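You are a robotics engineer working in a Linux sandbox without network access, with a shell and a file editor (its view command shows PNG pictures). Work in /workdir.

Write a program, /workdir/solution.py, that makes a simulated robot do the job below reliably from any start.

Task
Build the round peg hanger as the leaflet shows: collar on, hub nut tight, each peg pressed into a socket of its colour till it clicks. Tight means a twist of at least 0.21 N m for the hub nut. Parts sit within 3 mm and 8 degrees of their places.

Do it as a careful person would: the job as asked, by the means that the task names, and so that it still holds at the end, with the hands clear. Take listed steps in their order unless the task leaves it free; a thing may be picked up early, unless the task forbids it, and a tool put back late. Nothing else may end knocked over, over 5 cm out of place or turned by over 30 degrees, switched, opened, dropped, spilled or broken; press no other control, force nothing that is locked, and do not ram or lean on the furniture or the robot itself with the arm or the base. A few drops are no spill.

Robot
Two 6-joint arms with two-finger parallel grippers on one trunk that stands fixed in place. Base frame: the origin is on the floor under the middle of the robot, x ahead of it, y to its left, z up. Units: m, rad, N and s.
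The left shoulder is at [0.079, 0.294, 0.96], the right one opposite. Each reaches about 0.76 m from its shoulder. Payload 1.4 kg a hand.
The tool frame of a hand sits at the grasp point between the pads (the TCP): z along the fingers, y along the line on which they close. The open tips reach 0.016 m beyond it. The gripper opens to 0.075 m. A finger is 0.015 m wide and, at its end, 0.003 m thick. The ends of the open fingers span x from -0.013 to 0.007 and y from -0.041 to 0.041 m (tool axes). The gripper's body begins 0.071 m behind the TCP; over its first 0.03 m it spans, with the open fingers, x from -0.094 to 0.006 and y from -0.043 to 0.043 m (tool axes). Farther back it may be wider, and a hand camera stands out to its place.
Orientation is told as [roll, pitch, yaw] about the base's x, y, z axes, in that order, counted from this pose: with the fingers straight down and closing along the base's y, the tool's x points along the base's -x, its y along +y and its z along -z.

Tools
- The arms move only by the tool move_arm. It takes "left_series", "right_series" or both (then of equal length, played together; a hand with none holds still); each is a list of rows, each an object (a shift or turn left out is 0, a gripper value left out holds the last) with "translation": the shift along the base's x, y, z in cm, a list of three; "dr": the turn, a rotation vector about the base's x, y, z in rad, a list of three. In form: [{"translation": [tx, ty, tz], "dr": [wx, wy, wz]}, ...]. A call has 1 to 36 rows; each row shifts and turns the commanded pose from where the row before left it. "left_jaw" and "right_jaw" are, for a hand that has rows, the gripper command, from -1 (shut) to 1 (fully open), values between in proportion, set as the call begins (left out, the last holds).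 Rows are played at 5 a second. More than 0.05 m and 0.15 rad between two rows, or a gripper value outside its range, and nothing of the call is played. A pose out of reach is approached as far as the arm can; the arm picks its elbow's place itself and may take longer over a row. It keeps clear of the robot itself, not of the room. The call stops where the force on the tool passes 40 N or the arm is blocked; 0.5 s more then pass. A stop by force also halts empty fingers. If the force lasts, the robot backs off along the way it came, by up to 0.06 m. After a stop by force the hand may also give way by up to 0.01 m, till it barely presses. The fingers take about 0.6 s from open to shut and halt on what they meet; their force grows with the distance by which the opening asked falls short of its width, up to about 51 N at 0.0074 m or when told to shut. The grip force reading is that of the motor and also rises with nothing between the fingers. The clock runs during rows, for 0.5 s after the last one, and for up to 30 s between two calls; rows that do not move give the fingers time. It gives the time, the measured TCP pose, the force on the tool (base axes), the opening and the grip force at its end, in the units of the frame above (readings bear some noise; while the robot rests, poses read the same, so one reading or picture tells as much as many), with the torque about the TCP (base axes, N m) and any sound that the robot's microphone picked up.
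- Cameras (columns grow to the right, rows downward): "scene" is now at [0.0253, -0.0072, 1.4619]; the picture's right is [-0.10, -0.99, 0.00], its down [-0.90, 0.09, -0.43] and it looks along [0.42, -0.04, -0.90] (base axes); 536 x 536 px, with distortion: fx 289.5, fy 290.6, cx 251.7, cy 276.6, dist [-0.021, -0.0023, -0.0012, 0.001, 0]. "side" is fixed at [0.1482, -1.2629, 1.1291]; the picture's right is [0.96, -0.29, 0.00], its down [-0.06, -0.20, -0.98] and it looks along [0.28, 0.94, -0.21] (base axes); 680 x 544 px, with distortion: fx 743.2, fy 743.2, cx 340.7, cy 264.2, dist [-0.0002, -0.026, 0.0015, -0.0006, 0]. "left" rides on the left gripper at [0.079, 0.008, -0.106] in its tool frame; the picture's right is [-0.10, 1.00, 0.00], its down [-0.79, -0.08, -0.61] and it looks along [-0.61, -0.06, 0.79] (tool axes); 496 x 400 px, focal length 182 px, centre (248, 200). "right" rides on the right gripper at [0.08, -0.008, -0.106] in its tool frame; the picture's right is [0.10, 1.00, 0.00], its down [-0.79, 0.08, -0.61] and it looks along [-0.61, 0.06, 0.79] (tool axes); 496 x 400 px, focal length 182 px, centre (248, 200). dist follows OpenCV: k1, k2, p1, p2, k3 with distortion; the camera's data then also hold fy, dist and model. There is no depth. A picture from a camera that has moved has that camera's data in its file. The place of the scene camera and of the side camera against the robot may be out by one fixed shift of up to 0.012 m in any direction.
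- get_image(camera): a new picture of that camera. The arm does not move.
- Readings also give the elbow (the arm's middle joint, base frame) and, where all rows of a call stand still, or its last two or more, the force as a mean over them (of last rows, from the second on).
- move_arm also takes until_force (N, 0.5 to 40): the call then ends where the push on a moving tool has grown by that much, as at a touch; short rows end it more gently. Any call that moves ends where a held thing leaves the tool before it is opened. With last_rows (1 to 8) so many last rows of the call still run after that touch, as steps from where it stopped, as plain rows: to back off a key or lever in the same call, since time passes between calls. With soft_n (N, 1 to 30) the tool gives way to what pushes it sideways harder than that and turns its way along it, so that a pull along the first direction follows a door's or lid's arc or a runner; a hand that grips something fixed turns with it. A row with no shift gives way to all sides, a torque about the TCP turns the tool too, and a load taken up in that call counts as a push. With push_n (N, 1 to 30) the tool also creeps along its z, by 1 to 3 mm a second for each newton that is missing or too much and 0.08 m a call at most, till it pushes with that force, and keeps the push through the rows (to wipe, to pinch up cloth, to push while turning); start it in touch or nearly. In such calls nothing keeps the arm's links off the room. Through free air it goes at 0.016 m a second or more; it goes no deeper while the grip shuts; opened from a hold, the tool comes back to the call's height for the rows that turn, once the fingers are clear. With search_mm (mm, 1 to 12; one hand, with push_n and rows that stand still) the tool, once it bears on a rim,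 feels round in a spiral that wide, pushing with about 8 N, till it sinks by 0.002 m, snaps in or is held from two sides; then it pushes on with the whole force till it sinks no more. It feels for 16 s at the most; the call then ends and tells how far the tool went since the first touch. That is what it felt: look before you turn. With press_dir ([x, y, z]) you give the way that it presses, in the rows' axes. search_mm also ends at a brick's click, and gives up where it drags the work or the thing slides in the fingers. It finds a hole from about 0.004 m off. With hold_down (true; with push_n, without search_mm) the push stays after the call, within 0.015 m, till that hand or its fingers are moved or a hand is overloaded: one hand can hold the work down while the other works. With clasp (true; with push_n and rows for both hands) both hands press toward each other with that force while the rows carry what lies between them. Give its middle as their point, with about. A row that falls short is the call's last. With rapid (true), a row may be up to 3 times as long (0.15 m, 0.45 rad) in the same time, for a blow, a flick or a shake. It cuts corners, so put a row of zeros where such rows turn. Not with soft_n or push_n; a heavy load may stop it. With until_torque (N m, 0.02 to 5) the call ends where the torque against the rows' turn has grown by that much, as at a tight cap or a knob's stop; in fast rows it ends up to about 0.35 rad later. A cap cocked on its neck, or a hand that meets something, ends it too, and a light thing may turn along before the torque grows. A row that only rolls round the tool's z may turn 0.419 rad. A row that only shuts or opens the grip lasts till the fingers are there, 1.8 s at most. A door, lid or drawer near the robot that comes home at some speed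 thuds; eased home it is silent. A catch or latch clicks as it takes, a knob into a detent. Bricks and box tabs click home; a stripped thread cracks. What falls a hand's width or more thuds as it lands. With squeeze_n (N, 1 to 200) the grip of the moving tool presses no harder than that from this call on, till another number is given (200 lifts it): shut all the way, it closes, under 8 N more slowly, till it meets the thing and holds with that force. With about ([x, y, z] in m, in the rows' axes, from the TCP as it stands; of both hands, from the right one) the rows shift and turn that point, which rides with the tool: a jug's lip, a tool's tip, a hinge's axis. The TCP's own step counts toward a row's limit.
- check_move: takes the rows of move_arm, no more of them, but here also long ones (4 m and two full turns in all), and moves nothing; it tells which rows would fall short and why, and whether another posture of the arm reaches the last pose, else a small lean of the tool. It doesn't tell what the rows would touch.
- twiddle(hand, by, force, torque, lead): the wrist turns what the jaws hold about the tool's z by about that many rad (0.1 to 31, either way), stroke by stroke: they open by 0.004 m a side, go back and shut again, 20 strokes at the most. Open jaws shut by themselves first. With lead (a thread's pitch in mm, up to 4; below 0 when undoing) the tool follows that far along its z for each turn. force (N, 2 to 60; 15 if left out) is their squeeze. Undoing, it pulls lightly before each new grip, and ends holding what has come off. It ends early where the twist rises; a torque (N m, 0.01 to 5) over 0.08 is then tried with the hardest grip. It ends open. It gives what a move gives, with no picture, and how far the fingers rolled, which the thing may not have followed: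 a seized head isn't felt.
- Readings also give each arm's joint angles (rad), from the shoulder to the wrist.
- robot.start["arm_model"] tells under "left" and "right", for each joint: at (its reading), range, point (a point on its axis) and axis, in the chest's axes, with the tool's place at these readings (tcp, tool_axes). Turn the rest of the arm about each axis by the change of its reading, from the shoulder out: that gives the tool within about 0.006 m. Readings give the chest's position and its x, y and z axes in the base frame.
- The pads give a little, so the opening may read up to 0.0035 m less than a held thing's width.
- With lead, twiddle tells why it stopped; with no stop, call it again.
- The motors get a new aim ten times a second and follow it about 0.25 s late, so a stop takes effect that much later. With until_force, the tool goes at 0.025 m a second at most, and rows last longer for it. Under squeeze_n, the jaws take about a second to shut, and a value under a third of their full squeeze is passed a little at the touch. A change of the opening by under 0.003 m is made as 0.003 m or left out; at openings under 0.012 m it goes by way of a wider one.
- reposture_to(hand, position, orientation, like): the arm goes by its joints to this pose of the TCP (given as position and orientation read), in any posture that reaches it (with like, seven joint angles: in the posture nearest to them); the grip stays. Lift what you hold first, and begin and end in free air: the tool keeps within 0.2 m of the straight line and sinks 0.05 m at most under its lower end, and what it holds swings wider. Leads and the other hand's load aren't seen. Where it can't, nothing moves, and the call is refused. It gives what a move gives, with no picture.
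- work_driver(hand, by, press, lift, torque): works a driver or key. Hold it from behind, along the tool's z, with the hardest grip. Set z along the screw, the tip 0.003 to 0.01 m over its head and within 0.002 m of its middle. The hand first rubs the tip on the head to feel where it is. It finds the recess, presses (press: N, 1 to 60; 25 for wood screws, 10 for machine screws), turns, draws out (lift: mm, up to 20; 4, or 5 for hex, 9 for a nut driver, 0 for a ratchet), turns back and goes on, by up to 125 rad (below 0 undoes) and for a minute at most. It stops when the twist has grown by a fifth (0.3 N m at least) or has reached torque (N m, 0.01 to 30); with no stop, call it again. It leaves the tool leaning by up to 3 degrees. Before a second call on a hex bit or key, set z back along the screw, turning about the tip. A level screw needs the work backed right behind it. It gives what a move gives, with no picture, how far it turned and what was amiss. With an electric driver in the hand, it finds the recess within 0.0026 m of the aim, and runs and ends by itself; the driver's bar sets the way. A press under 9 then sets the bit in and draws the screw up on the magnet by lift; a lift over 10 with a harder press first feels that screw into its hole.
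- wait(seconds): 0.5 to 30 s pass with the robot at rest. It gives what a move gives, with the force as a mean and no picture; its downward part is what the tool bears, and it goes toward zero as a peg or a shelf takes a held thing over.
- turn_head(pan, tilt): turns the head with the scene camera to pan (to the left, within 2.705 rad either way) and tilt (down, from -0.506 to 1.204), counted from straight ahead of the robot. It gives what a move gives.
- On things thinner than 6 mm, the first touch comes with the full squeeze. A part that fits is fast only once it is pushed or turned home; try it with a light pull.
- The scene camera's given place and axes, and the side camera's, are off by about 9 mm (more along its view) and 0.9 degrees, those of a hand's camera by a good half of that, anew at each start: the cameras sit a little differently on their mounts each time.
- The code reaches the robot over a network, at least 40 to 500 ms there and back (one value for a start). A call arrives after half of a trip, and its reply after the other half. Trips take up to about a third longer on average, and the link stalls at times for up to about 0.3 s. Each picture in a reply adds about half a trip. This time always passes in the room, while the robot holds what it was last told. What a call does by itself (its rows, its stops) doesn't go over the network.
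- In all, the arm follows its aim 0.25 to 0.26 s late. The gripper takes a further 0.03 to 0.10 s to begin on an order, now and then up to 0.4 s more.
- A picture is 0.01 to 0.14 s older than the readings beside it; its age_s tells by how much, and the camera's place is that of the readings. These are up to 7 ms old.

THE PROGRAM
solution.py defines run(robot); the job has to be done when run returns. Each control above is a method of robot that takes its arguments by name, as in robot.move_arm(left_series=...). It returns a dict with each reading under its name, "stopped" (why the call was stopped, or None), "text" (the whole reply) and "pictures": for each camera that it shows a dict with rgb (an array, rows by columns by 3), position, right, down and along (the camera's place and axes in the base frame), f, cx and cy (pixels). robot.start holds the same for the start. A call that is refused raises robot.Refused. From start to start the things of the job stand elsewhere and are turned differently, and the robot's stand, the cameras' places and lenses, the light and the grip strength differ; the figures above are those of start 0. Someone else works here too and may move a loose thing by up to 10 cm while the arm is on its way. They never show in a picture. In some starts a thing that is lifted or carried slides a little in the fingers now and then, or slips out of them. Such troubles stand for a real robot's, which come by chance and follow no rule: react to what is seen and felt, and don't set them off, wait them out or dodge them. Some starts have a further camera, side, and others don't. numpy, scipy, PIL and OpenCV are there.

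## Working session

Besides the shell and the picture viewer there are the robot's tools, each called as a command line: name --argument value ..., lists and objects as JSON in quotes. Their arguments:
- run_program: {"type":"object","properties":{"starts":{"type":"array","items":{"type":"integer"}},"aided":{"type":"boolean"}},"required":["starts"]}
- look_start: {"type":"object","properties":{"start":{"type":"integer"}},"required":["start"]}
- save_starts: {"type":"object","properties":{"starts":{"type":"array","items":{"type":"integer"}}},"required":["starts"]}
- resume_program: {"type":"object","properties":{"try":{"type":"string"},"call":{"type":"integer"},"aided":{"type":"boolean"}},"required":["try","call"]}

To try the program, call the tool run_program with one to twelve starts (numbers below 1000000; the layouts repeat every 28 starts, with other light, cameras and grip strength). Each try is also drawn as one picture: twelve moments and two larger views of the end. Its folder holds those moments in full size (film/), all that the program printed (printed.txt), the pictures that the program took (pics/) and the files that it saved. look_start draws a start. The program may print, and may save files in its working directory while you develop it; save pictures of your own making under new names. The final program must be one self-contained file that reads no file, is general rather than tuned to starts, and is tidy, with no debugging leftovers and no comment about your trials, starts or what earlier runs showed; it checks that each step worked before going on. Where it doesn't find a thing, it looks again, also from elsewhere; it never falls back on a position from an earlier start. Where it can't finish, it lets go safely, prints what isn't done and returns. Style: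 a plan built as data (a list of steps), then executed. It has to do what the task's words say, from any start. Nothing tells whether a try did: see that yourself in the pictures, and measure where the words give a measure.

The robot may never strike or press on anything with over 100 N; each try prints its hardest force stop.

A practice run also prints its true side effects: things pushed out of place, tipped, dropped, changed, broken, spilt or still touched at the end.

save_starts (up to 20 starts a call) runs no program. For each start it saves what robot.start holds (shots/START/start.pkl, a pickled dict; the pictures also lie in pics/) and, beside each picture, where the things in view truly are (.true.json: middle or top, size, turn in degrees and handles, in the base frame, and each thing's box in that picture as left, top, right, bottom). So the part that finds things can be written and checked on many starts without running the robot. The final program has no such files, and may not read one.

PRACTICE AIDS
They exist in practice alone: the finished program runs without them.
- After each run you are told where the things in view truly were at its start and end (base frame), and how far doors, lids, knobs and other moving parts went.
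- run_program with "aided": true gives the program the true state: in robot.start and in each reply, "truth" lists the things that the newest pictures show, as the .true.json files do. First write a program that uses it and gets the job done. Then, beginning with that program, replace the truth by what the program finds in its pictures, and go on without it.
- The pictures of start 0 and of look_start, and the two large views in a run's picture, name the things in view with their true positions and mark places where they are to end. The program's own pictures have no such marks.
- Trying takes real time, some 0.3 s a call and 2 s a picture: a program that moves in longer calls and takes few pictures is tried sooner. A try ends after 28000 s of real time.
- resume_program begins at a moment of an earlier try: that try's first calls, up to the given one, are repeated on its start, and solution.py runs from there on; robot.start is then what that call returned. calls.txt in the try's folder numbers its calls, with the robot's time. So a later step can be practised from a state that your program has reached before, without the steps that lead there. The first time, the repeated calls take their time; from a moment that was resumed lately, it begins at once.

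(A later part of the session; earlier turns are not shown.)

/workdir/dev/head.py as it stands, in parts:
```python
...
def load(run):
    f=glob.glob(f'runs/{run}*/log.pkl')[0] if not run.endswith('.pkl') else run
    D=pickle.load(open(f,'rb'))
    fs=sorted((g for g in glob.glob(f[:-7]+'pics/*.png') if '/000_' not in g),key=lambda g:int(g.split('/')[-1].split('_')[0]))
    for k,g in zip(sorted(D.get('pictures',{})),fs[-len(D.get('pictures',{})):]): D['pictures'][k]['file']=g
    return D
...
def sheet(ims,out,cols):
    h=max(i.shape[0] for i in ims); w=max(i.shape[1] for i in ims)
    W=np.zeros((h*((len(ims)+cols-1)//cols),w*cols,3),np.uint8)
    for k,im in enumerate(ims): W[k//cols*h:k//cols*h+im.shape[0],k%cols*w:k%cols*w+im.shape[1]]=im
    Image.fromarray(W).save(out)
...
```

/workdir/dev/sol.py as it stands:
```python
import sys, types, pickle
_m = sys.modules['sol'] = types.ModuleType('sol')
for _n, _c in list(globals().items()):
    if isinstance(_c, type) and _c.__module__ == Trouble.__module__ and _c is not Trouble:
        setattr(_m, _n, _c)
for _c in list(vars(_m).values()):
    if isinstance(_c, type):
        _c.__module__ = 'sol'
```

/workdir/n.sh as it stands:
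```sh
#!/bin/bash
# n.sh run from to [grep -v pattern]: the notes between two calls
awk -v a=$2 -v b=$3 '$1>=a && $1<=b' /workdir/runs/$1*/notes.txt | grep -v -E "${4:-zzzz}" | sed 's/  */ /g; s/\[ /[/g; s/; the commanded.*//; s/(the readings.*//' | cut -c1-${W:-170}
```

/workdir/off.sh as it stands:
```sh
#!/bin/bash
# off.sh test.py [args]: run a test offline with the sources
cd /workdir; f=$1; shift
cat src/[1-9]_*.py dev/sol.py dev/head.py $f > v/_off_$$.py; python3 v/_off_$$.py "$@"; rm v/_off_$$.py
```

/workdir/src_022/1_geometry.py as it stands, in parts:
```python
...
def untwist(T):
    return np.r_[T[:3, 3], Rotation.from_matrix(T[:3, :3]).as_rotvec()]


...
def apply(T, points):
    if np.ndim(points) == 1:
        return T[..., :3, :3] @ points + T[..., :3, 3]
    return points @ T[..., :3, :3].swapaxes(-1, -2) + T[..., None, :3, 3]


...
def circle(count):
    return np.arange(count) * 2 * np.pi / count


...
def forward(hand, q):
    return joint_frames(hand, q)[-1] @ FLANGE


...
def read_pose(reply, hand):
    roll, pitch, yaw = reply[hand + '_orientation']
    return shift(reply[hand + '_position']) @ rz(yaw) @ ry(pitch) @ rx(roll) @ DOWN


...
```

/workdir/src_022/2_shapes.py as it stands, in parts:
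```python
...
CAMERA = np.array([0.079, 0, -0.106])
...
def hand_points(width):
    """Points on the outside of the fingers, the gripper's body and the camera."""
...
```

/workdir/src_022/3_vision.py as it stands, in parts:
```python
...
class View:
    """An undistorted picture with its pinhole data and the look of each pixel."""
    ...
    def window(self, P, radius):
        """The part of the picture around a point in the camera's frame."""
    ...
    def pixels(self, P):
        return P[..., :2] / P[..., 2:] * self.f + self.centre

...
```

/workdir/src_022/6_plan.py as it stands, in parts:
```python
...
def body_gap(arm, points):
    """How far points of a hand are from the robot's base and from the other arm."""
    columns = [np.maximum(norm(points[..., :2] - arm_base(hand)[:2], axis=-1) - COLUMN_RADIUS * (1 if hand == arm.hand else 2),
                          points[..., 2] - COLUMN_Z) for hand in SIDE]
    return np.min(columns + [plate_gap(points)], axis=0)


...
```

```bash
cd /workdir && cat v/show.py && cat dev/head.py && ./off.sh v/show.py 022_start165 40 4 47 49 51 53 57 62 64 70
```

```text
# show.py run radius_mm cols calls... : crops round the held part (or the TCP) with the model's outline
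D=load(sys.argv[1]); rad=float(sys.argv[2])/1000; cols=int(sys.argv[3]); last={n:b for c,n,b in D['sights']}; ims=[]; size=1280//cols
for n in map(int,sys.argv[4:]):
    n=min((k for k in last if k is not None and k>=n)); s=revive(last[n],D['pictures'][n]); part=[p for p in s.work.parts if s.arm is not None and p.on is s.arm]
    if rad>0 and s.arm is not None:
        w=s.view.window(apply(s.arm.mount@part[0].pose,part[0].shape.middle*.5) if part else apply(s.arm.mount,np.array([0,0,.02])),rad)
    else: w=s.view
    k=size/w.w; im=cv2.resize(np.clip(w.rgb*110/max(np.median(w.rgb),60),0,255).astype(np.uint8),None,fx=k,fy=k,interpolation=cv2.INTER_CUBIC)
    things=[(a,T,[0] if b or a[0][0] not in('hand','unknown') else []) for a,T,b in s.scene(s.poses)[0]]
    for u,v in (w.pixels(Painting(w,things).edges(2)[0])+.5)*k-.5: im[int(round(v)),int(round(u))]=(255,0,255) if rad<=0 else (255,255,255)
    cv2.putText(im,'%d'%n,(1,11),0,.45,(255,255,0)); ims.append(im)
sheet(ims,'v/a.png',cols)
import pickle,json,time,glob,sys
from PIL import Image
np.set_printoptions(precision=2,suppress=True,linewidth=220)
C=json.load(open('dev/centres.json'))
def truth(s):
    T={}
    for f in glob.glob(f'shots/{s}/pics/*.true.json'):
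        d=json.load(open(f))
        for t in (d if isinstance(d,list) else d.get('things',d)):
            if 'hub' in t['name']: T[t['name'][4:]]=np.array(t['centre'])
    return T
COL=[dict(r='red',b='blue',w='white',y='yellow')[c] for c in 'yyyrrrybbbrbwwwwww']
def centre(s): return np.array([C[str(s%28)][0]-.005,C[str(s%28)][1],.748])
def note(*a): print(*a)
def keep(s): pass
def load(run):
    f=glob.glob(f'runs/{run}*/log.pkl')[0] if not run.endswith('.pkl') else run
    D=pickle.load(open(f,'rb'))
    fs=sorted((g for g in glob.glob(f[:-7]+'pics/*.png') if '/000_' not in g),key=lambda g:int(g.split('/')[-1].split('_')[0]))
    for k,g in zip(sorted(D.get('pictures',{})),fs[-len(D.get('pictures',{})):]): D['pictures'][k]['file']=g
    return D
def rgb_of(p): return cv2.imdecode(p['png'],1) if 'png' in p else np.array(Image.open(p['file']).convert('RGB'))
def picture(D,n):
    p=dict(D['pictures'][n]); p['rgb']=rgb_of(p); return p
def sights(D,want=None):
    out=[]
    for call,n,s in D['sights']:
        if want is not None and n not in want: continue
        s=pickle.loads(s); s.number=n
        for p in s.work.parts: p.shape=SHAPES[p.kind]
        if n in D['pictures']:
            s.view=View(picture(D,n)); s.balance()
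            out.append(s)
    return out
def draw(s,scale=2,crop=None,edges=True):
    im=cv2.resize(np.clip(s.view.rgb,0,255).astype(np.uint8),None,fx=scale,fy=scale,interpolation=cv2.INTER_CUBIC)
    if edges:
        P,n,i,o,ow=s.paint().edges(2.5)
        for u,v in (s.view.pixels(P)+.5)*scale-.5: im[int(round(v)),int(round(u))]=(255,0,255)
    if crop is not None:
        l,t,r,b=[int(c*scale) for c in crop]; im=im[max(t,0):b,max(l,0):r]
    return im
def sheet(ims,out,cols):
    h=max(i.shape[0] for i in ims); w=max(i.shape[1] for i in ims)
    W=np.zeros((h*((len(ims)+cols-1)//cols),w*cols,3),np.uint8)
    for k,im in enumerate(ims): W[k//cols*h:k//cols*h+im.shape[0],k%cols*w:k%cols*w+im.shape[1]]=im
    Image.fromarray(W).save(out)
def scatter(sets,xr,yr,title='',size=330,step=10,ystep=None):
    im=np.full((size,size,3),255,np.uint8)
    f=lambda x,y:(int((x-xr[0])/(xr[1]-xr[0])*size),int(size-(y-yr[0])/(yr[1]-yr[0])*size))
    ystep=ystep or step
    for x in np.arange(np.ceil(xr[0]/step),xr[1]/step)*step: cv2.line(im,f(x,yr[0]),f(x,yr[1]),(120,)*3 if abs(x)<1e-9 else (225,)*3)
    for y in np.arange(np.ceil(yr[0]/ystep),yr[1]/ystep)*ystep: cv2.line(im,f(xr[0],y),f(xr[1],y),(120,)*3 if abs(y)<1e-9 else (225,)*3)
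    for (xs,ys),c in zip(sets,[(220,0,0),(0,0,220),(0,150,0),(200,120,0),(150,0,150),(0,150,150)]*3):
        for x,y in zip(xs,ys): cv2.circle(im,f(x,y),1,c,-1)
    cv2.putText(im,title,(4,14),0,.45,(0,0,0)); cv2.rectangle(im,(0,0),(size-1,size-1),(0,0,0))
    return im
def revive(blob,pic):
    s=pickle.loads(blob); s.view=View({**pic,'rgb':rgb_of(pic)})
    for p in s.work.parts: p.shape=SHAPES[p.kind]
    s.balance(); return s
```

View /workdir/v/a.png

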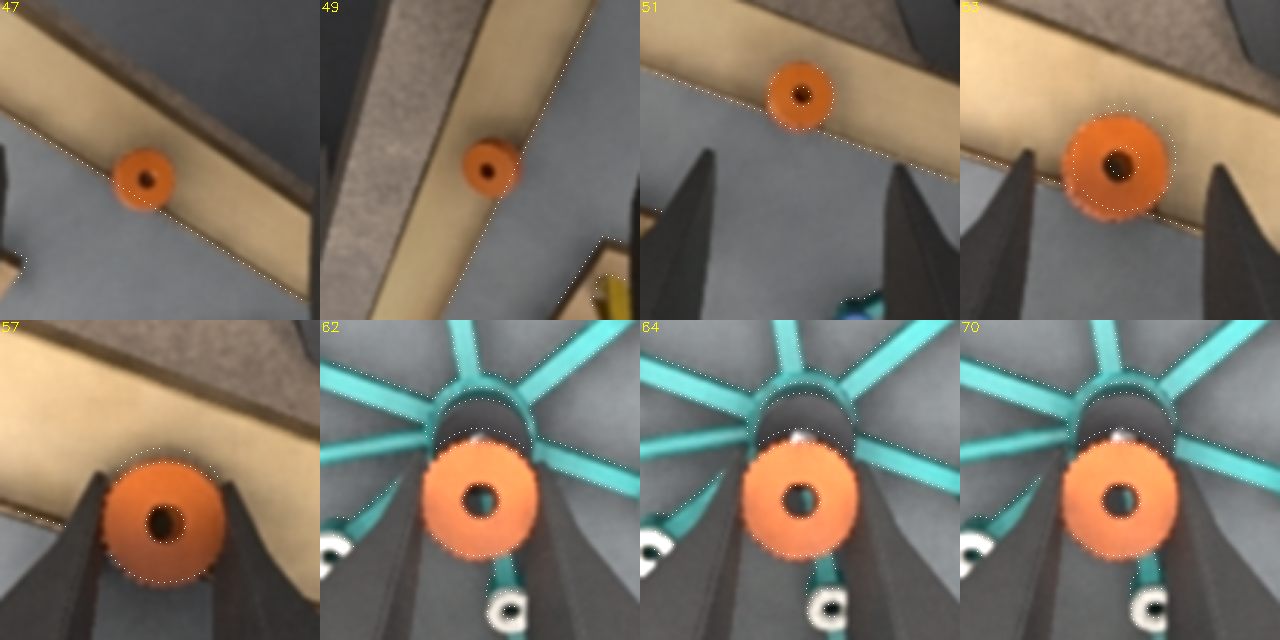

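```bash
cd /workdir && ./n.sh 022_start165 0 3000 "look 0|nudge| off |wiggle|in hand" | cut -c1-170 | tail -n +22 | head -60; cat src/3_vision.py
```

```text
 53 107 again fit 0.88 [2.3 -1. 0. ]
 57 111 again fit 0.84 [-0.3 0.3 0. ]
 57 111 grip width 27.5 [2.4 0.4 -4.5 -26. 28.2 -17.2]
260 313 TROUBLE the nut part does not go in
262 316 way nut right cost 0.4 [0. 0. 13.2] to wheel 1 tilt 13 hold [3.1 0. 12.8]
447 502 TROUBLE the nut part does not go in
449 506 way nut right cost 0.4 [0. 0. 13.2] to wheel 1 tilt 13 hold [3.1 0. 12.8]
708 749 TROUBLE the nut part does not go in
710 752 way nut right cost 0.4 [0. 0. 13.2] to wheel 1 tilt 13 hold [3.1 0. 12.8]
954 990 TROUBLE the nut part does not go in
956 993 way nut right cost 0.4 [0. 0. 13.2] to wheel 1 tilt 13 hold [3.1 0. 12.8]
1174 1209 TROUBLE the nut part does not go in
1176 1212 way nut right cost 0.4 [0. 0. 13.2] to wheel 1 tilt 13 hold [3.1 0. 12.8]
1316 1354 press 3.0 [-1.5, -1.0, 6.8]
1317 1354 pressed [-4.6 3.3 5.1]
1319 1356 lifted 0.99
1395 1429 TROUBLE the nut part does not go in
1395 1429 == letting go
# ---------------------------------------------------------------- pictures

# The look of each material against the mat: red-green, yellow-blue and brightness.
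MATERIALS = {'unknown': (0, 0, 0), 'mat': (0, 0, 0), 'wood': (.11, .18, .04), 'teal': (-.27, -.05, 0), 'red': (.38, .20, -.03),
             'yellow': (.06, .28, .08), 'blue': (-.11, -.27, -.03), 'white': (0, .01, .12), 'hole': (0, 0, -.14),
             'steel': (0, 0, .06), 'face': (0, 0, .06), 'orange': (.28, .28, .04), 'black': (0, 0, -.22), 'hand': (0, 0, -.16)}
CODE = {name: i for i, name in enumerate(MATERIALS)}
LOOK = np.array(list(MATERIALS.values()))
VARIABLE = [CODE[name] for name in ('white', 'steel', 'face', 'hand')]
NEAR = 0.012


def ramp(x, x0, x1):
    return np.clip((x - x0) / (x1 - x0), 0, 1)


class View:
    """An undistorted picture with its pinhole data and the look of each pixel."""

    def __init__(self, picture):
        rgb = np.ascontiguousarray(picture['rgb'])
        self.f = float(picture['f'])
        self.centre = np.array([picture['cx'], picture['cy']]) - 0.5
        if 'dist' in picture:
            old, new = (np.array([[self.f, 0, self.centre[0]], [0, fy, self.centre[1]], [0, 0, 1]]) for fy in (picture['fy'], self.f))
            rgb = cv2.undistort(rgb, old, np.array(picture['dist'], float), None, new)
        self.rgb = cv2.GaussianBlur(rgb.astype(np.float32), (0, 0), 0.6)
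        self.h, self.w = rgb.shape[:2]
        axes = Rotation.from_matrix(np.array([picture['right'], picture['down'], picture['along']]).T)
        self.told = twist(np.r_[picture['position'], axes.as_rotvec()])
        self.balance(np.zeros((self.h, self.w), bool))

    def balance(self, mat):
        """Takes the colour of the pixels that show the mat as neutral."""
        pixels = self.rgb[mat]
        pixels = pixels[pixels.max(1) < 245]
        grey = np.full(3, 120.0)
        if len(pixels) > 200:
            total = pixels.sum(1, keepdims=True) + 1
            grey = np.median(pixels / total, axis=0) * np.median(total)
        r, g, b = np.moveaxis((self.rgb + 4) / (grey + 4).astype(np.float32), -1, 0)
        total = r + g + b
        self.look = np.dstack([(r - g) / (total + 0.15), (r + g - 2 * b) / (2 * total + 0.3), 0.2 * np.log(total / 3)])

    def window(self, P, radius):
        """The part of the picture around a point in the camera's frame."""
        half = min(int(radius * self.f / max(P[2], NEAR)), self.h // 2)
        u, v = np.clip(np.round(self.pixels(P)) - half, 0, [self.w - 2 * half, self.h - 2 * half]).astype(int)
        window = copy.copy(self)
        window.rgb, window.look = (image[v:v + 2 * half, u:u + 2 * half] for image in (self.rgb, self.look))
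        window.centre, window.h, window.w = self.centre - [u, v], 2 * half, 2 * half
        return window

    def pixels(self, P):
        return P[..., :2] / P[..., 2:] * self.f + self.centre

    def rays(self, uv):
        return np.concatenate([(uv - self.centre) / self.f, np.ones(uv.shape[:-1] + (1,))], -1)

    def on_plane(self, uv, T):
        """The points (camera frame) where the pixels' rays meet the xy plane of T."""
        rays = self.rays(uv)
        return rays * (T[:3, 3] @ T[:3, 2] / (rays @ T[:3, 2]))[..., None]


def sample(image, uv):
    uv = uv.astype(np.float32)
    return cv2.remap(image, uv[..., 0], uv[..., 1], cv2.INTER_LINEAR)


def likeness(look, material):
    """How much pixels look like a material, from 0 to 1."""
    red, yellow, bright = np.moveaxis(look, -1, 0)
    strength = np.hypot(red, yellow)
    if material == 'black':
        return ramp(bright, -0.10, -0.17) * ramp(strength, 0.16, 0.10)
    if material == 'white':
        return ramp(bright, 0.03, 0.07) * ramp(strength, 0.10, 0.06)
    weak, strong, width = {'wood': (0.04, 0.2, 0.25), 'teal': (0.04, 0.12, 0.5), 'blue': (0.06, 0.14, 0.4), 'red': (0.08, 0.2, 0.22),
                           'yellow': (0.1, 0.2, 0.2), 'orange': (0.2, 0.3, 0.22)}[material]
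    off = np.angle((red + 1j * yellow) / complex(*MATERIALS[material][:2]))
    return (ramp(strength, weak, strong) * np.exp(-0.5 * (off / width) ** 2)).astype(np.float32)


def outline(view, P):
    """Corners (camera frame) and pixels of a convex solid's silhouette."""
    ahead = P[:, 2] > NEAR
    if not ahead.all():
        if not ahead.any():
            return None
        a, b = P[ahead][:, None], P[~ahead][None]
        P = np.vstack([P[ahead], (a + (b - a) * (NEAR - a[..., 2:]) / (b[..., 2:] - a[..., 2:])).reshape(-1, 3)])
    uv = view.pixels(P)
    if (uv.max(0) < -40).any() or (uv.min(0) > [view.w + 40, view.h + 40]).any():
        return None
    hull = cv2.convexHull(uv.astype(np.float32), returnPoints=False)[:, 0]
    return (P[hull], uv[hull]) if len(hull) > 2 else None


class Painting:
    """The model as a camera should see it. Things are (solids, pose in the camera frame, poses that move it), back to front."""

    def __init__(self, view, things):
        self.view, self.things = view, things
        self.solid = np.zeros((2 * view.h, 2 * view.w), np.int32)
        material, owner, self.corners = [0], [-1], [None]
        for k, (solids, T, _) in enumerate(things):
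            for name, points in solids:
                shape = outline(view, apply(T, points))
                if shape is not None:
                    cv2.fillConvexPoly(self.solid, np.round((shape[1] * 2 + 0.5) * 8).astype(np.int32), len(owner), shift=3)
                    material.append(CODE[name]), owner.append(k), self.corners.append(shape[0])
        self.material, self.owner = np.array(material), np.array(owner)

    def materials(self):
        return self.material[self.solid[::2, ::2]]

    def moved_by(self, block):
        """The pixels of the things that a pose moves."""
        return np.array([block in thing[2] for thing in self.things] + [False])[self.owner][self.solid[::2, ::2]]

    def edges(self, spacing):
        """Visible points on the outlines: place, normal in the picture, inner and outer material, and thing."""
        view, material = self.view, self.material
        chosen = [i for i, k in enumerate(self.owner) if i and self.things[k][2]]
        if not chosen:
            return np.zeros((0, 3)), np.zeros((0, 2)), *np.zeros((3, 0), int)
        A = np.vstack([self.corners[i] for i in chosen])
        B = np.vstack([np.roll(self.corners[i], -1, 0) for i in chosen])
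        index = np.concatenate([np.full(len(self.corners[i]), i) for i in chosen])
        a, along = view.pixels(A), view.pixels(B) - view.pixels(A)
        length = norm(along, axis=1) + 1e-9
        ends = np.cumsum(length)
        at = np.arange(spacing / 2, ends[-1], spacing)
        e = np.searchsorted(ends, at)
        t = (1 - (ends[e] - at) / length[e])[:, None]
        uv = a[e] + along[e] * t
        P = view.rays(uv) / ((1 - t) / A[e, 2:] + t / B[e, 2:])
        n = along[e][:, ::-1] * [1, -1] / length[e, None]
        keep = ((uv > 4) & (uv < [view.w - 5, view.h - 5])).all(1)
        P, uv, n, index = P[keep], uv[keep], n[keep], index[e][keep]
        within, inner, outer, beyond = (self.solid[tuple(np.round((uv + d * n) * 2 + 0.5).astype(int).T[::-1])]
                                        for d in (-1.8, -0.8, 1.0, 2.2))
        own, other = material[index], material[outer]
        keep = ((inner == index) & (outer < index) & (other != own) & (material[beyond] == other) & (material[within] == own)
                & (own > 0) & ((other > 0) | (own != CODE['wood'])))
        return P[keep], n[keep], own[keep], other[keep], self.owner[index][keep]


def edge_strength(step, inner, outer):
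    """How well steps in look (one row an edge) agree with the materials on the two sides."""
    expected = LOOK[inner] - LOOK[outer]
    size = norm(expected, axis=1, keepdims=True) + 1e-6
    score = np.einsum('ntc,nc->nt', step, expected / size) / np.maximum(size, 0.1)
    anything = (inner != CODE['hole']) & (np.isin(outer, [0, CODE['face']]) | np.isin(inner, VARIABLE))
    score[anything] = norm(step[anything], axis=2) / 0.12
    return score


def find_edges(view, uv, n, inner, outer, reach):
    """The offset of the picture's edge along each normal, and how clear that edge is (0 to 1)."""
    t = spread(reach + 3, 0.5)
    look = sample(view.look, uv[:, None] + n[:, None] * t[:, None])
    score, t = edge_strength(look[:, :-6] - look[:, 6:], inner, outer), t[3:-3]
    near = np.tanh(1.5 * score) * np.exp(-0.5 * (t / (1.3 * reach)) ** 2) + 0.05 * np.minimum(score, 3)
    best, rows = np.argmax(np.where(np.abs(t) <= reach, near, -9), 1), np.arange(len(uv))
    fine = spread(2.5, 0.5)
    rgb = sample(view.rgb, uv[:, None] + n[:, None] * (t[best, None] + fine)[..., None])
    slope = np.einsum('ntc,nc->nt', rgb[:, :-2] - rgb[:, 2:], rgb[:, 1] - rgb[:, -2])
    peak = 1 + np.argmax(slope[:, 1:-1], 1)
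    before, top, after = (slope[rows, peak + k] for k in (-1, 0, 1))
    between = np.clip(0.5 * (after - before) / np.maximum(2 * top - before - after, 1e-6), -1, 1)
    return t[best] + fine[peak + 1] + 0.5 * between, ramp(score[rows, best], 0.15, 0.6)


def edge_jacobian(view, P, n, T):
    """How the edges' offsets change when the thing at T (camera frame) moves by a twist in its own frame."""
    g = np.column_stack([n, -(n * P[:, :2]).sum(1) / P[:, 2]]) * view.f / P[:, 2:] @ T[:3, :3]
    return np.hstack([g, np.cross(apply(inv(T), P), g)])


def fit_poses(view, scene, poses, sigmas, reaches, priors=None):
    """Fits several poses to the picture at once. Gives them, and how many of each one's edges were found and sought.

    scene(poses) gives the things to paint, and for each pose the frame that it sets.
    """
    priors = poses if priors is None else priors
    stiff = np.diag(np.concatenate(sigmas) ** -2.0)
    found = sought = np.zeros(len(poses))
    for reach in reaches:
        things, frames = scene(poses)
        P, n, inner, outer, owner = Painting(view, things).edges(2.5)
        if len(P) < 8:
            break
        offset, clear = find_edges(view, view.pixels(P), n, inner, outer, reach)
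        trust = np.minimum(P[:, 2] / 0.1, 1)
        moved = np.array([[b in thing[2] for b in range(len(poses))] for thing in things])[owner]
        J = np.hstack([edge_jacobian(view, P, n, T) * moved[:, b, None] for b, T in enumerate(frames)])
        J, offset = J * trust[:, None], offset * trust
        off = np.concatenate([untwist(inv(prior) @ T) for prior, T in zip(priors, poses)])
        x = np.zeros(len(off))
        for scale in np.geomspace(reach, max(0.2 * reach, 0.5), 8):
            weight = clear / (1 + ((offset - J @ x) / scale) ** 2) ** 2
            x = np.linalg.solve(J.T @ (J * weight[:, None]) + stiff, J.T @ (weight * offset) - stiff @ off)
        poses = [T @ twist(step) for T, step in zip(poses, x.reshape(-1, 6))]
        block = np.array([max(thing[2], default=0) for thing in things])[owner]
        found = np.bincount(block, trust ** 2 * (clear > 0.3) * (np.abs(offset - J @ x) < 0.9), len(poses))
        sought = np.bincount(block, trust ** 2, len(poses))
    return poses, found, sought


def match_colours(view, things, block, floor, frame, stages):
    """The move, within a frame, that best lays the colours of what a pose moves over those of the picture.

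    Each stage is a list of twists to try after the best one so far.
    """
    painting = Painting(view, things)
    materials, chosen = painting.materials(), painting.moved_by(block)
    colours = ('teal', 'red', 'yellow', 'blue', 'wood')
    model = np.dstack([likeness(LOOK, name)[materials] for name in colours])
    around = (cv2.dilate(chosen.astype(np.uint8), np.ones((9, 9))) > 0) & (materials > 0) & (materials != CODE['hand'])
    move = np.eye(4)
    if around.sum() < 50:
        return move
    model = cv2.GaussianBlur((model - model[around].mean(0)).astype(np.float32) * around[..., None], (0, 0), 1.5)
    seen = cv2.GaussianBlur(np.dstack([likeness(view.look, name) * (materials != CODE['hand']) for name in colours]), (0, 0), 1.5)
    seen[[0, -1]] = seen[:, [0, -1]] = 0
    v, u = np.nonzero(around)
    pick = np.random.default_rng(0).permutation(len(u))[:1500]
    points = apply(inv(frame), view.on_plane(np.column_stack([u, v])[pick], floor))
    weight = model[v[pick], u[pick]]
    for stage in stages:
        tries, scores = move @ twist(stage), []
        for some in np.array_split(tries, 1 + len(tries) // 300):
            x = np.clip(np.round(view.pixels(apply(frame @ some, points))), 0, [view.w - 1, view.h - 1]).astype(int)
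            scores.append(np.einsum('gpc,pc->g', seen[x[..., 1], x[..., 0]], weight))
        move = tries[np.argmax(np.concatenate(scores))]
    return move


def match_outline(view, things, block, frame, twists):
    """The move, within a frame, that lays the outline of what a pose moves on the clearest edges, and how clear they are."""
    P, n, inner, outer, owner = Painting(view, things).edges(2.0)
    own = np.array([block in thing[2] for thing in things])[owner]
    if own.sum() < 8:
        return np.eye(4), 0
    moves = twist(twists)
    uv = view.pixels(apply(frame @ moves, apply(inv(frame), P[own])))
    step = sample(view.look, uv - 1.2 * n[own]) - sample(view.look, uv + 1.2 * n[own])
    clear = np.tanh(edge_strength(step.swapaxes(0, 1), inner[own], outer[own])).mean(0)
    return moves[np.argmax(clear)], clear.max()


def match_shape(view, things, frame, shifts):
    """For each shift within a frame, how well the first thing's outline then runs along the picture's edges, however faint."""
    P, n, inner, outer, _ = Painting(view, things).edges(2.0)
    if len(P) < 8:
        return np.zeros(len(shifts))
    uv = view.pixels(P[:, None] + shifts @ frame[:3, :3].T)
    across, along = (sample(view.look, uv - d[:, None]) - sample(view.look, uv + d[:, None]) for d in (n, n[:, ::-1] * [1, -1]))
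    a, b = (across ** 2).sum(2), (along ** 2).sum(2)
    grain = 6 * np.median((np.diff(view.look[::2], axis=0) ** 2).sum(2)) + 1e-7
    weight = np.where(inner == CODE['hole'], 2.5, 1)
    enough = max(weight.sum(), 0.035 * view.f / P[:, 2].mean()) + 4
    return weight @ ((a * (edge_strength(across, inner, outer) > 0) - b) / (a + b + grain)) / enough


def match_tint(view, things, material):
    """How well the picture's colour, where the first thing shows, bears out its material (0 to 1)."""
    painting = Painting(view, things)
    shown = painting.moved_by(0) & (painting.materials() != CODE['hole'])
    around = (cv2.dilate(shown.astype(np.uint8), np.ones((15, 15))) > 0) & (painting.solid[::2, ::2] == 0)
    body, around = view.look[shown & (painting.materials() == CODE[material])], view.look[around]
    if min(shown.sum(), len(around)) < 10:
        return 0
    tint = view.look[shown][:, :2] @ [1, 1j]
    if material not in ('black', 'white'):
        off = np.abs(np.angle(tint / complex(*MATERIALS[material][:2])))
        return ramp((ramp(np.abs(tint), 0.03, 0.06) * ramp(off, 0.8, 0.45)).mean(), 0.15, 0.5)
    contrast = (body[:, 2] - np.median(around[:, 2])) * np.sign(MATERIALS[material][2])
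    shade = ramp(contrast, 0, 0.07).mean() if len(body) > shown.sum() / 5 else 1
    return ramp(ramp(np.abs(tint), 0.12, 0.07).mean(), 0.5, 0.9) * ramp(shade, 0.2, 0.6)


def planar(shift_range, shift_step, turns):
    return grid(spread(shift_range, shift_step), spread(shift_range, shift_step), [0], [0], [0], turns)
```

```bash
cd /workdir && ./off.sh v/show.py 022_start161 0 3 43 46 48 50 69 71 79 85 87
```

```text
(no output)
```

View /workdir/v/a.png

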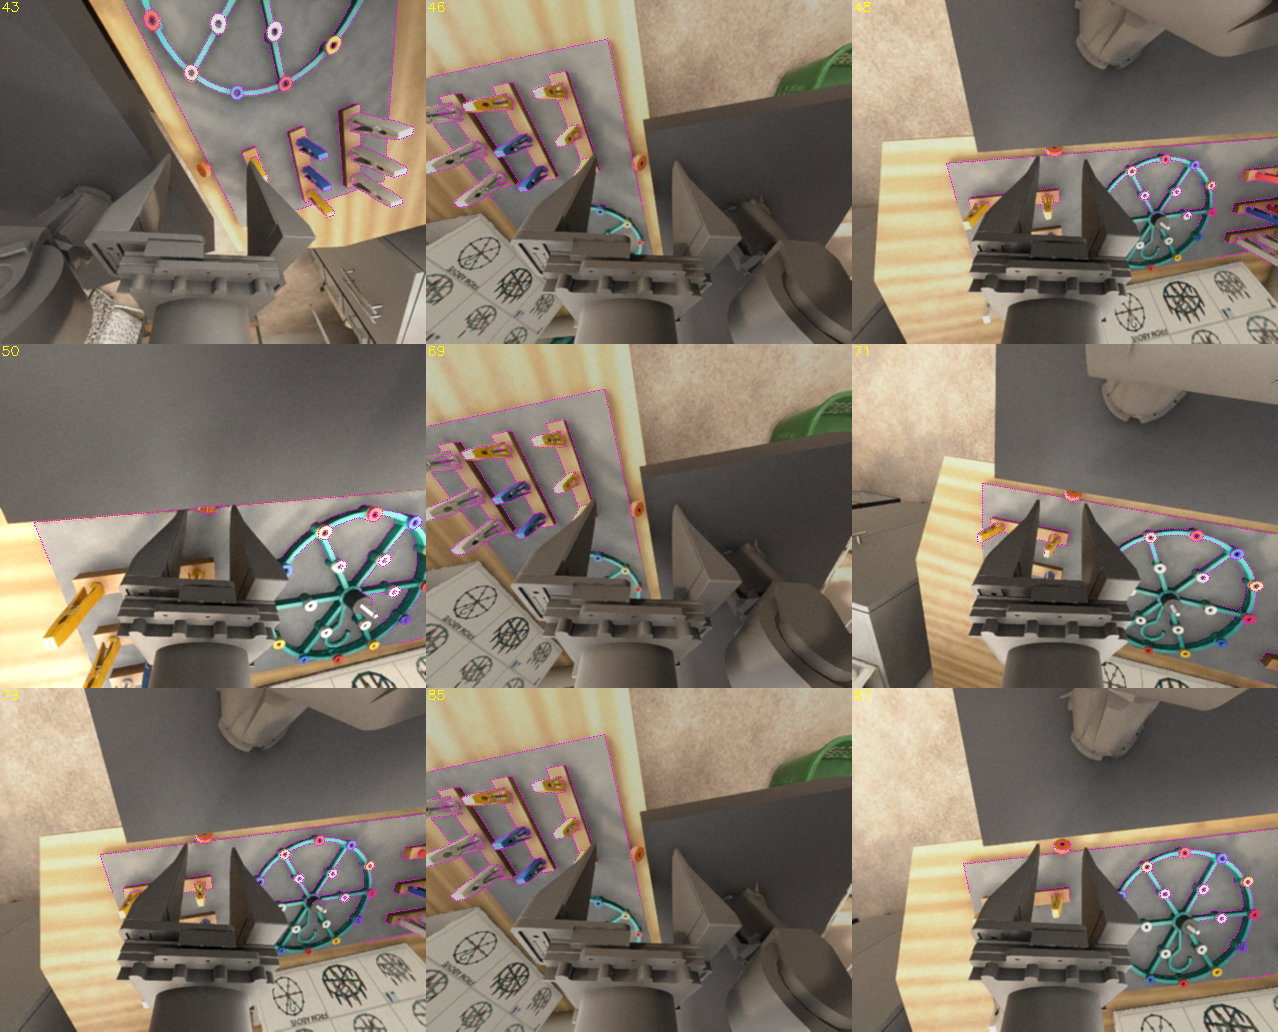

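```bash
cd /workdir && cat src/1_geometry.py | sed -n 1,158p; cat src/debug.py | sed -n 1,77p; ls runs/022_start161; cat v/p1_.py
```

```text
"""Builds the round peg hanger: collar on, hub nut tight, each peg clicked into a socket of its colour.

The head camera finds the work. A hand's camera then lays a model of the kit over its picture, which tells
where the fingers, the wheel and the part truly are before every grip and every fit.
"""
import copy
import itertools
from collections import namedtuple
from functools import partial
from operator import attrgetter

import cv2
import numpy as np
from numpy.linalg import inv, norm
from scipy.optimize import linear_sum_assignment
from scipy.spatial import cKDTree
from scipy.spatial.transform import Rotation


class Trouble(Exception):
    """Something did not go as it should."""


# ---------------------------------------------------------------- poses

def shift(p):
    T = np.tile(np.eye(4), np.shape(p)[:-1] + (1, 1))
    T[..., :3, 3] = p
    return T


def up(z):
    return shift(np.multiply.outer(z, [0, 0, 1]))


def turn(axis, angle):
    i, j = (axis + 1) % 3, (axis + 2) % 3
    T = np.tile(np.eye(4), np.shape(angle) + (1, 1))
    T[..., i, i] = T[..., j, j] = np.cos(angle)
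    T[..., j, i], T[..., i, j] = np.sin(angle), -np.sin(angle)
    return T


rx, ry, rz = (partial(turn, axis) for axis in range(3))


def twist(x):
    """The pose with the shift x[:3] and the rotation vector x[3:]."""
    x = np.asarray(x, float)
    T = shift(x[..., :3])
    T[..., :3, :3] = Rotation.from_rotvec(x[..., 3:]).as_matrix()
    return T


def untwist(T):
    return np.r_[T[:3, 3], Rotation.from_matrix(T[:3, :3]).as_rotvec()]


def step_between(A, B):
    """Shift and turn from pose A to pose B, in the base's axes."""
    return np.r_[B[:3, 3] - A[:3, 3], untwist(B @ inv(A))[3:]]


def apply(T, points):
    if np.ndim(points) == 1:
        return T[..., :3, :3] @ points + T[..., :3, 3]
    return points @ T[..., :3, :3].swapaxes(-1, -2) + T[..., None, :3, 3]


def lean(T):
    """The angle between a pose's z and the vertical."""
    return np.arccos(np.clip(T[..., 2, 2], -1, 1))


def grid(*axes):
    return np.stack(np.meshgrid(*axes, indexing='ij'), -1).reshape(-1, len(axes)).astype(float)


def spread(half, step):
    return np.arange(-round(half / step), round(half / step) + 1) * step


def lattice(x, y, z, step):
    return grid(spread(x, step), spread(y, step), spread(z, step))


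def circle(count):
    return np.arange(count) * 2 * np.pi / count


# ---------------------------------------------------------------- the arms' kinematics

SIDE = {'left': 1.0, 'right': -1.0}
DOWN = ry(np.pi)
SHOULDER, UPPER_ARM, FOREARM, FOREARM_BEND, WRIST = 0.02, 0.264, np.hypot(0.245, 0.06), np.arctan2(0.06, 0.245), 0.074
FLANGE = DOWN @ shift([0.044, 0, 0.1663])
# For each joint: the way to it from the one before, and its axis.
LINKS = [(np.eye(4), 2), (shift([SHOULDER, 0, 0]), 1), (up(UPPER_ARM) @ ry(-FOREARM_BEND), 1),
         (up(FOREARM) @ ry(FOREARM_BEND - np.pi), 1), (up(-WRIST), 0), (np.eye(4), 2)]
LOW = np.array([-2.58, -1.536, 0.24, -1.536, -1.536, -2.059])
HIGH = np.array([2.58, 2.059, 3.054, 1.536, 1.536, 2.059])


def arm_base(hand):
    return np.array([0.06, 0.3 * SIDE[hand], 0.96])


def joint_frames(hand, q):
    frames = [shift(arm_base(hand))]
    for (link, axis), angle in zip(LINKS, np.moveaxis(q, -1, 0)):
        frames.append(frames[-1] @ link @ turn(axis, angle))
    return frames[1:]


def forward(hand, q):
    return joint_frames(hand, q)[-1] @ FLANGE


def jacobian(hand, q, point):
    """How a point of the tool shifts, and the tool turns, with each joint: one row a joint."""
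    frames = joint_frames(hand, q)
    at = apply(frames[-1] @ FLANGE, point)
    return np.stack([np.concatenate([np.cross(T[..., :3, axis], at - T[..., :3, 3]), T[..., :3, axis]], -1)
                     for T, (_, axis) in zip(frames, LINKS)], -2)


def wrist_angles(M):
    return np.arctan2(M[..., 0, 2], M[..., 2, 2]), np.arcsin(np.clip(-M[..., 1, 2], -1, 1)), np.arctan2(M[..., 1, 0], M[..., 1, 1])


def inverse(hand, T, spare=0.0):
    """Joint angles for tool poses, as near as the arm gets, and the stretch that is left over."""
    W = T @ inv(FLANGE)
    x, y, z = np.moveaxis(W[..., :3, 3] - arm_base(hand), -1, 0)
    swing = np.arctan2(y, x)
    pitch, roll, spin = wrist_angles(rz(-swing) @ W)
    out, high = np.hypot(x, y) - SHOULDER + WRIST * np.sin(pitch), z + WRIST * np.cos(pitch)
    stretch, most = np.hypot(out, high), UPPER_ARM + FOREARM - spare
    cosine = (np.clip(stretch, 0.02, most) ** 2 - UPPER_ARM ** 2 - FOREARM ** 2) / (2 * UPPER_ARM * FOREARM)
    elbow = np.arccos(np.minimum(cosine, 1))
    lift = np.arctan2(out, high) - np.arctan2(FOREARM * np.sin(elbow), UPPER_ARM + FOREARM * cosine)
    elbow = elbow + FOREARM_BEND
    return np.stack([swing, lift, elbow, pitch + np.pi - lift - elbow, roll, spin], -1), most - stretch


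def read_pose(reply, hand):
    roll, pitch, yaw = reply[hand + '_orientation']
    return shift(reply[hand + '_position']) @ rz(yaw) @ ry(pitch) @ rx(roll) @ DOWN


def read_joints(reply, hand):
    """The joint angles that agree best with both their own readings and that of the tool's pose."""
    q = (np.delete(reply[hand + '_joint angles'], 2) - [0, 0, 0, 0, np.pi / 2, 0]) * [-SIDE[hand], 1, 1, 1, SIDE[hand], SIDE[hand]]
    weight = np.repeat([4, 1], 3)
    J = jacobian(hand, q, np.zeros(3)) * weight
    return q + np.linalg.solve(J @ J.T + np.eye(6), J @ (step_between(forward(hand, q), read_pose(reply, hand)) * weight))


import pickle, copy, time, sys
np.set_printoptions(precision=1, suppress=True, linewidth=250)
DBG = dict(calls=0, t=0.0, pics=0, sights=[], moves=[], lines=[], t0=time.time())


def note(*a):
    DBG['lines'].append('%3d %5.0f ' % (DBG['calls'], DBG['t']) + ' '.join(str(x) for x in a))


def keep(sight):
    view, sight.view = sight.view, None
    DBG['sights'].append((DBG['calls'], view.number, pickle.dumps(sight)))
    sight.view = view


def _state(self):
    return {k: v for k, v in self.__dict__.items() if k not in ('robot', 'reply', 'sights')}


Arm.__getstate__ = _state
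Job.__getstate__ = _state
_view_init = View.__init__


def _init(self, picture):
    _view_init(self, picture)
    self.number = picture.get('number')


View.__init__ = _init
DBG['pictures'] = {}


class Spy:
    def __init__(self, robot):
        self._r, self.start, self.Refused = robot, robot.start, robot.Refused

    def __getattr__(self, name):
        def call(**k):
            DBG['calls'] += 1
            r = getattr(self._r, name)(**k)
            DBG['t'] = r.get('t', DBG['t'])
            for p in (r.get('pictures') or {}).values():
                p['number'] = DBG['calls']
                DBG['pictures'][DBG['calls']] = {a: b for a, b in p.items() if a != 'rgb'}
            if 'truth' in r:
                DBG.setdefault('truth', {})[DBG['calls']] = r['truth']
            extra = {a: b for a, b in r.items() if a not in self.start and 'mean force' not in a and a != 'taken' and a != 'stops so far' and 'allow a turn' not in a and a not in ('truth',)}
            if extra and name != 'check_move':
                note('reply', name, extra)
            return r
        return call


_play = Arm.play


def _logged(self, aims, opening=None, check=False):
    q0, a0 = self.q.copy(), self.aim.copy()
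    try:
        _play(self, aims, opening, check)
    finally:
        DBG['moves'].append(dict(call=DBG['calls'], hand=self.hand, q0=q0, a0=a0, aims=np.array(aims), q=self.q.copy(), width=self.width, who=sys._getframe(1).f_code.co_name,
                                 lag=self.lag.copy(), force=self.reply[self.hand + '_wrist_force'], torque=self.reply[self.hand + '_ft_torque'], t=self.reply['t']))


Arm.play = _logged
_run = run


def run(robot):
    try:
        _run(Spy(robot))
    finally:
        open('notes.txt', 'w').write('\n'.join(DBG['lines']) + '\n')
        pickle.dump({k: v for k, v in DBG.items()}, open('log.pkl', 'wb'))
        print('calls', DBG['calls'], 'sim s', DBG['t'], 'real s', round(time.time() - DBG['t0']))
calls.txt
film
film.png
log.pkl
notes.txt
pics
printed.txt
solution.py
class R: pass
AX={3:(48,-88),14:(48,-88),21:(48,180),20:(28,-88),25:(28,-88),7:(90,-90),9:(90,178)}
def setup(L):
    r=R(); r.start=pickle.load(open(f'shots/{L}/start.pkl','rb')); job=Job(r); w=job.work; w.bench=shift(centre(L)); tr=truth(L)
    for p in w.parts:
        t,a=np.radians(AX.get(L,(0,0)) if p.kind=='nut' else (0,0))
        p.put('bench',shift(tr[p.kind]-centre(L))@rz(a)@ry(t)@shift(-p.shape.middle))
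    w.parts+=[Part(c,'bench',h) for c,h in zip(COL,RACK_HOLES)]
    return job
def note(*a): pass
def sim(job,kind):
    out=''
    for _ in range(3):
        try: way=job.choose(kind)
        except Trouble as t: return out+kind[0].upper()+'XXX '
        job.active=way.arm; way.part.put(*way.place); t=np.degrees(np.arctan2(-way.hold[2,0],-way.hold[2,2]))
        out+='%s%s%.0f%s:%.0f%s'%(kind[0],way.arm.hand[0].upper(),-t,'f' if abs(way.hold[0,1])>.5 else '',way.cost,' ' if way.place.seat is not None else '>')
        if way.place.seat is not None: return out
    return out+'LOOP '
for L in [3,4,7,9,14,20,21,25,5,0,17]:
    t=time.time(); job=setup(L); out=sim(job,'collar')+sim(job,'nut')
    print(L,centre(L)[:2],out,round(time.time()-t,1),flush=True)
```

```bash
cd /workdir && cat > v/c1.py <<'EOF'
D=load('022_start161')
last={n:b for c,n,b in D['sights']}
s=pickle.loads(last[87]); 
print('bench',untwist(s.work.bench)*1000,'offset',s.arm.offset*1000,'bend',s.arm.bend*1000)
for m in D['moves']:
    if m['call'] in (49,53,61,86,88):
        hand=hand_points(0.042)
        class A: pass
        a=A(); a.hand=m['hand']
        T=forward(m['hand'],m['aims']); g=body_gap(a,apply(T,hand))
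        print(m['call'],m['who'],len(T),'gaps',np.round(g.min(1)*1000).astype(int), 'pt',g.argmin(1)[-1],len(hand))
        Tq=forward(m['hand'],m['q']); print('   end q',m['q'],'tcp',Tq[:3,3],'z',Tq[:3,2],'x',Tq[:3,0],'cam',apply(Tq,CAMERA),'gap',body_gap(a,apply(Tq,hand)).min())
        if m['call'] in (61,88,53): print('   aims tcp',T[[1,min(8,len(T)-1),min(28,len(T)-1),-1],:3,3].round(3).tolist(),'cam',apply(T[[1,min(8,len(T)-1),min(28,len(T)-1),-1]],CAMERA).round(3).tolist())
EOF
./off.sh v/c1.py; grep -n -E "^ *(53|61|88) " runs/022_start161/notes.txt | cut -c1-400; ls runs/017*; sed -n 1,60p dev/e17.py 2>/dev/null | head -60
```

```text
bench [ 342.64 -150.9   750.98    0.      0.      1.27] offset [-6.63 -0.94  4.05] bend [  0.     0.     0.   -39.9   -9.27 -28.09]
49 glide 6 gaps [1 2 2 2 3 3] pt 56 152
   end q [-0.34  0.46  2.32  0.81  0.03  0.24] tcp [ 0.19 -0.35  0.79] z [-0.4   0.17 -0.9 ] x [-0.91  0.07  0.41] cam [ 0.16 -0.36  0.92] gap 0.007623048702320168
53 glide 29 gaps [105 102 100  99  97  96  95  94  93  93  90  88  87  87  88  88  79  72  66  63  62  61  61  60  58  38  21   8   8] pt 111 152
   end q [-0.44 -0.41  2.59  1.    0.18 -1.63] tcp [ 0.22 -0.29  0.88] z [ 0.04  0.19 -0.98] x [0.48 0.86 0.18] cam [ 0.25 -0.25  1.  ] gap 0.027255036819779976
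   aims tcp [[0.283, -0.388, 0.888], [0.282, -0.348, 0.889], [0.199, -0.293, 0.882], [0.199, -0.293, 0.882]] cam [[0.252, -0.397, 1.017], [0.254, -0.315, 1.014], [0.232, -0.246, 1.001], [0.232, -0.246, 1.001]]
61 glide 46 gaps [12 11 22 48 62 61 60 60 59 59 59 58 58 58 59 60 51 42 36 35 36 31 34 44 56 66 67 70 71 74 75 78 80 82 82 82 81 81 80 80 69 50 29 13  8  8] pt 54 152
   end q [-0.15 -0.45  2.56  1.08  0.01 -1.66] tcp [ 0.2  -0.28  0.88] z [-0.05  0.02 -1.  ] x [0.24 0.97 0.  ] cam [ 0.23 -0.2   0.99] gap 0.01514659516962144
   aims tcp [[0.186, -0.401, 0.884], [0.25, -0.437, 0.887], [0.271, -0.292, 0.887], [0.188, -0.277, 0.883]] cam [[0.175, -0.437, 1.011], [0.221, -0.468, 1.013], [0.246, -0.214, 0.991], [0.213, -0.203, 0.99]]
86 glide 30 gaps [ 12   9  20  39  49  49  50  52  54  55  59  62  66  70  76  82  88  94  99 103 104 106 108  94  77  54  30  16  15  15] pt 58 152
   end q [-0.29  0.26  2.16  1.27 -0.06  0.1 ] tcp [ 0.18 -0.35  0.89] z [-0.52  0.09 -0.85] x [-0.84  0.15  0.52] cam [ 0.17 -0.35  1.02] gap 0.015076573000254223
88 glide 6 gaps [ 3 -1 -2 -2 -2 -2] pt 52 152
   end q [-0.29  0.3   2.19  1.21 -0.06  0.1 ] tcp [ 0.18 -0.35  0.87] z [-0.52  0.1  -0.85] x [-0.84  0.15  0.53] cam [ 0.17 -0.35  1.  ] gap 0.0010192753320561465
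   aims tcp [[0.181, -0.349, 0.859], [0.181, -0.348, 0.788], [0.181, -0.348, 0.788], [0.181, -0.348, 0.788]] cam [[0.171, -0.347, 0.991], [0.172, -0.348, 0.92], [0.172, -0.348, 0.92], [0.172, -0.348, 0.92]]
48: 53   130 reply move_arm {'stopped in row 29 (right hand)': "the arm was blocked (arm near the robot's body); the commanded pose is now the measured one"}
49: 53   130 TROUBLE stopped in row 29 (right hand): the arm was blocked (arm near the robot's body); the commanded pose is now the measured one
52: 61   156 reply move_arm {'right hand out of reach, approached as far as the arm can': "row 9 (row 9: the arm would meet the robot's body; short by 0.011 m and 0.0 rad)"}
53: 61   156 TROUBLE right hand out of reach, approached as far as the arm can
77: 88   235 reply move_arm {'right hand out of reach, approached as far as the arm can': "row 2 (row 2: the arm would meet the robot's body; short by 0.011 m and 0.0 rad)"}
78: 88   235 TROUBLE right hand out of reach, approached as far as the arm can
79: 88   235 == letting go
calls.txt
film
film.png
log.pkl
notes.txt
pics
printed.txt
solution.py
```

```bash
cd /workdir && cat > v/c2.py <<'EOF'
st=pickle.load(open('shots/0/start.pkl','rb')); v=View(st['pictures']['side']); ims=[]
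for hand in ('right',):
    T=inv(v.told)@read_pose(st,hand); w=v.window(apply(T,np.array([-.02,0,-.08])),.14); k=640/w.w
    im=cv2.resize(np.clip(w.rgb*1.5,0,255).astype(np.uint8),None,fx=k,fy=k,interpolation=cv2.INTER_CUBIC); ims.append(im.copy())
    for u,vv in (w.pixels(apply(T,hand_points(.075)))+.5)*k-.5: cv2.circle(im,(int(u),int(vv)),2,(255,0,255),-1)
    ims.append(im)
sheet(ims,'v/a.png',2)
EOF
./off.sh v/c2.py
```

```text
(no output)
```

View /workdir/v/a.png

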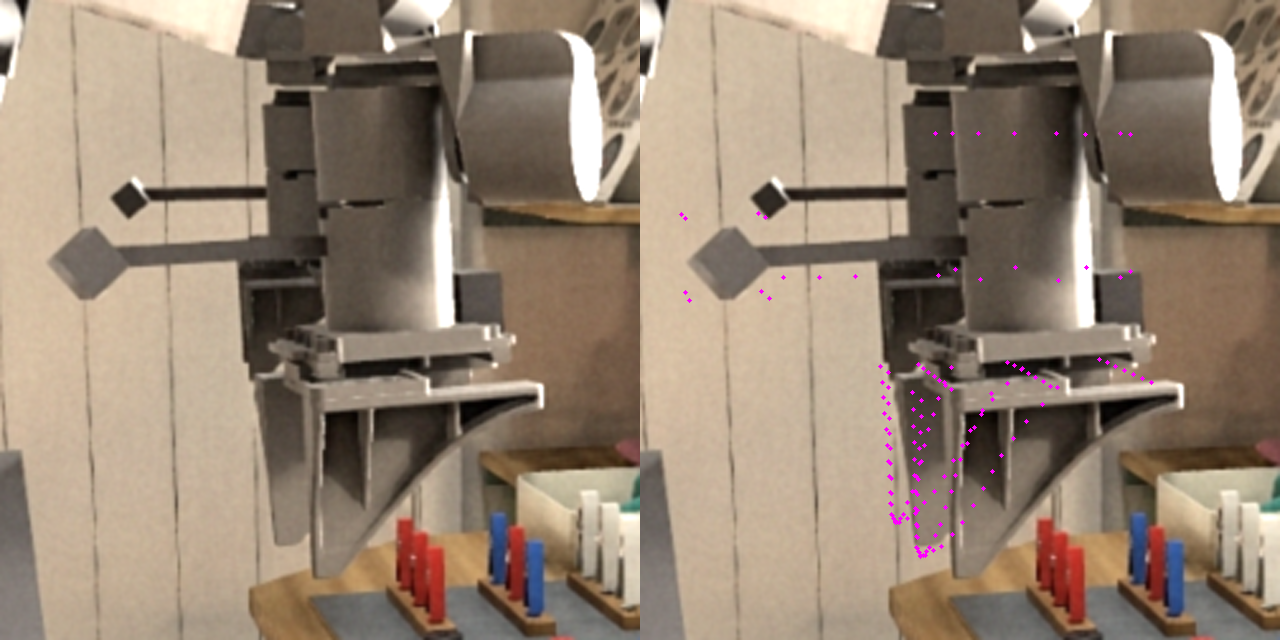

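```bash
cd /workdir && ls dev runs | tr '\n' ' '; cat dev/sol.py; ls runs/017*/; grep -n "check_move" runs/017*/solution.py | head; sed -n '/^class Exp/,/^import pickle/p' runs/017*/solution.py | head -70
```

```text
dev: arm.py centres.json e2.py e20.py e3.py e4.py e5.py e6.py e7.py e8.py e9.py e9b.py ex.py fithand.py fitmodel.py head.py kin.py model.py model0.py par.json sol.py t1.py t2.py vis.py x.py x1.py x2.py  runs: 003_start21 004_start3 005_start14 006_start42 007_start35 008_start3 009_start1 010_start11 011_start16 011_start18 012_start18 013_start18 014_start28 014_start31 014_start32 014_start33 014_start37 014_start46 014_start48 014_start49 014_start52 014_start53 014_start63 014_start70 015_start31 016_start28 016_start33 016_start37 016_start48 016_start49 016_start63 016_start70 017_start49 018_start57 018_start69 019_start100 019_start101 019_start102 019_start103 019_start106 019_start108 019_start109 019_start111 020_start115 020_start129 020_start132 021_start112 021_start116 021_start117 021_start119 021_start121 021_start126 021_start133 021_start137 022_start140 022_start142 022_start144 022_start147 022_start149 022_start154 022_start160 022_start161 022_start165 022_start166 import sys, types, pickle
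_m = sys.modules['sol'] = types.ModuleType('sol')
for _n, _c in list(globals().items()):
    if isinstance(_c, type) and _c.__module__ == Trouble.__module__ and _c is not Trouble:
        setattr(_m, _n, _c)
for _c in list(vars(_m).values()):
    if isinstance(_c, type):
        _c.__module__ = 'sol'
calls.txt
film
film.png
log.pkl
notes.txt
pics
printed.txt
solution.py
1078:            r = robot.check_move(right_series=rows); out.append((opening, T, r['text'])); n += 1
1136:            if extra and name != 'check_move':
```

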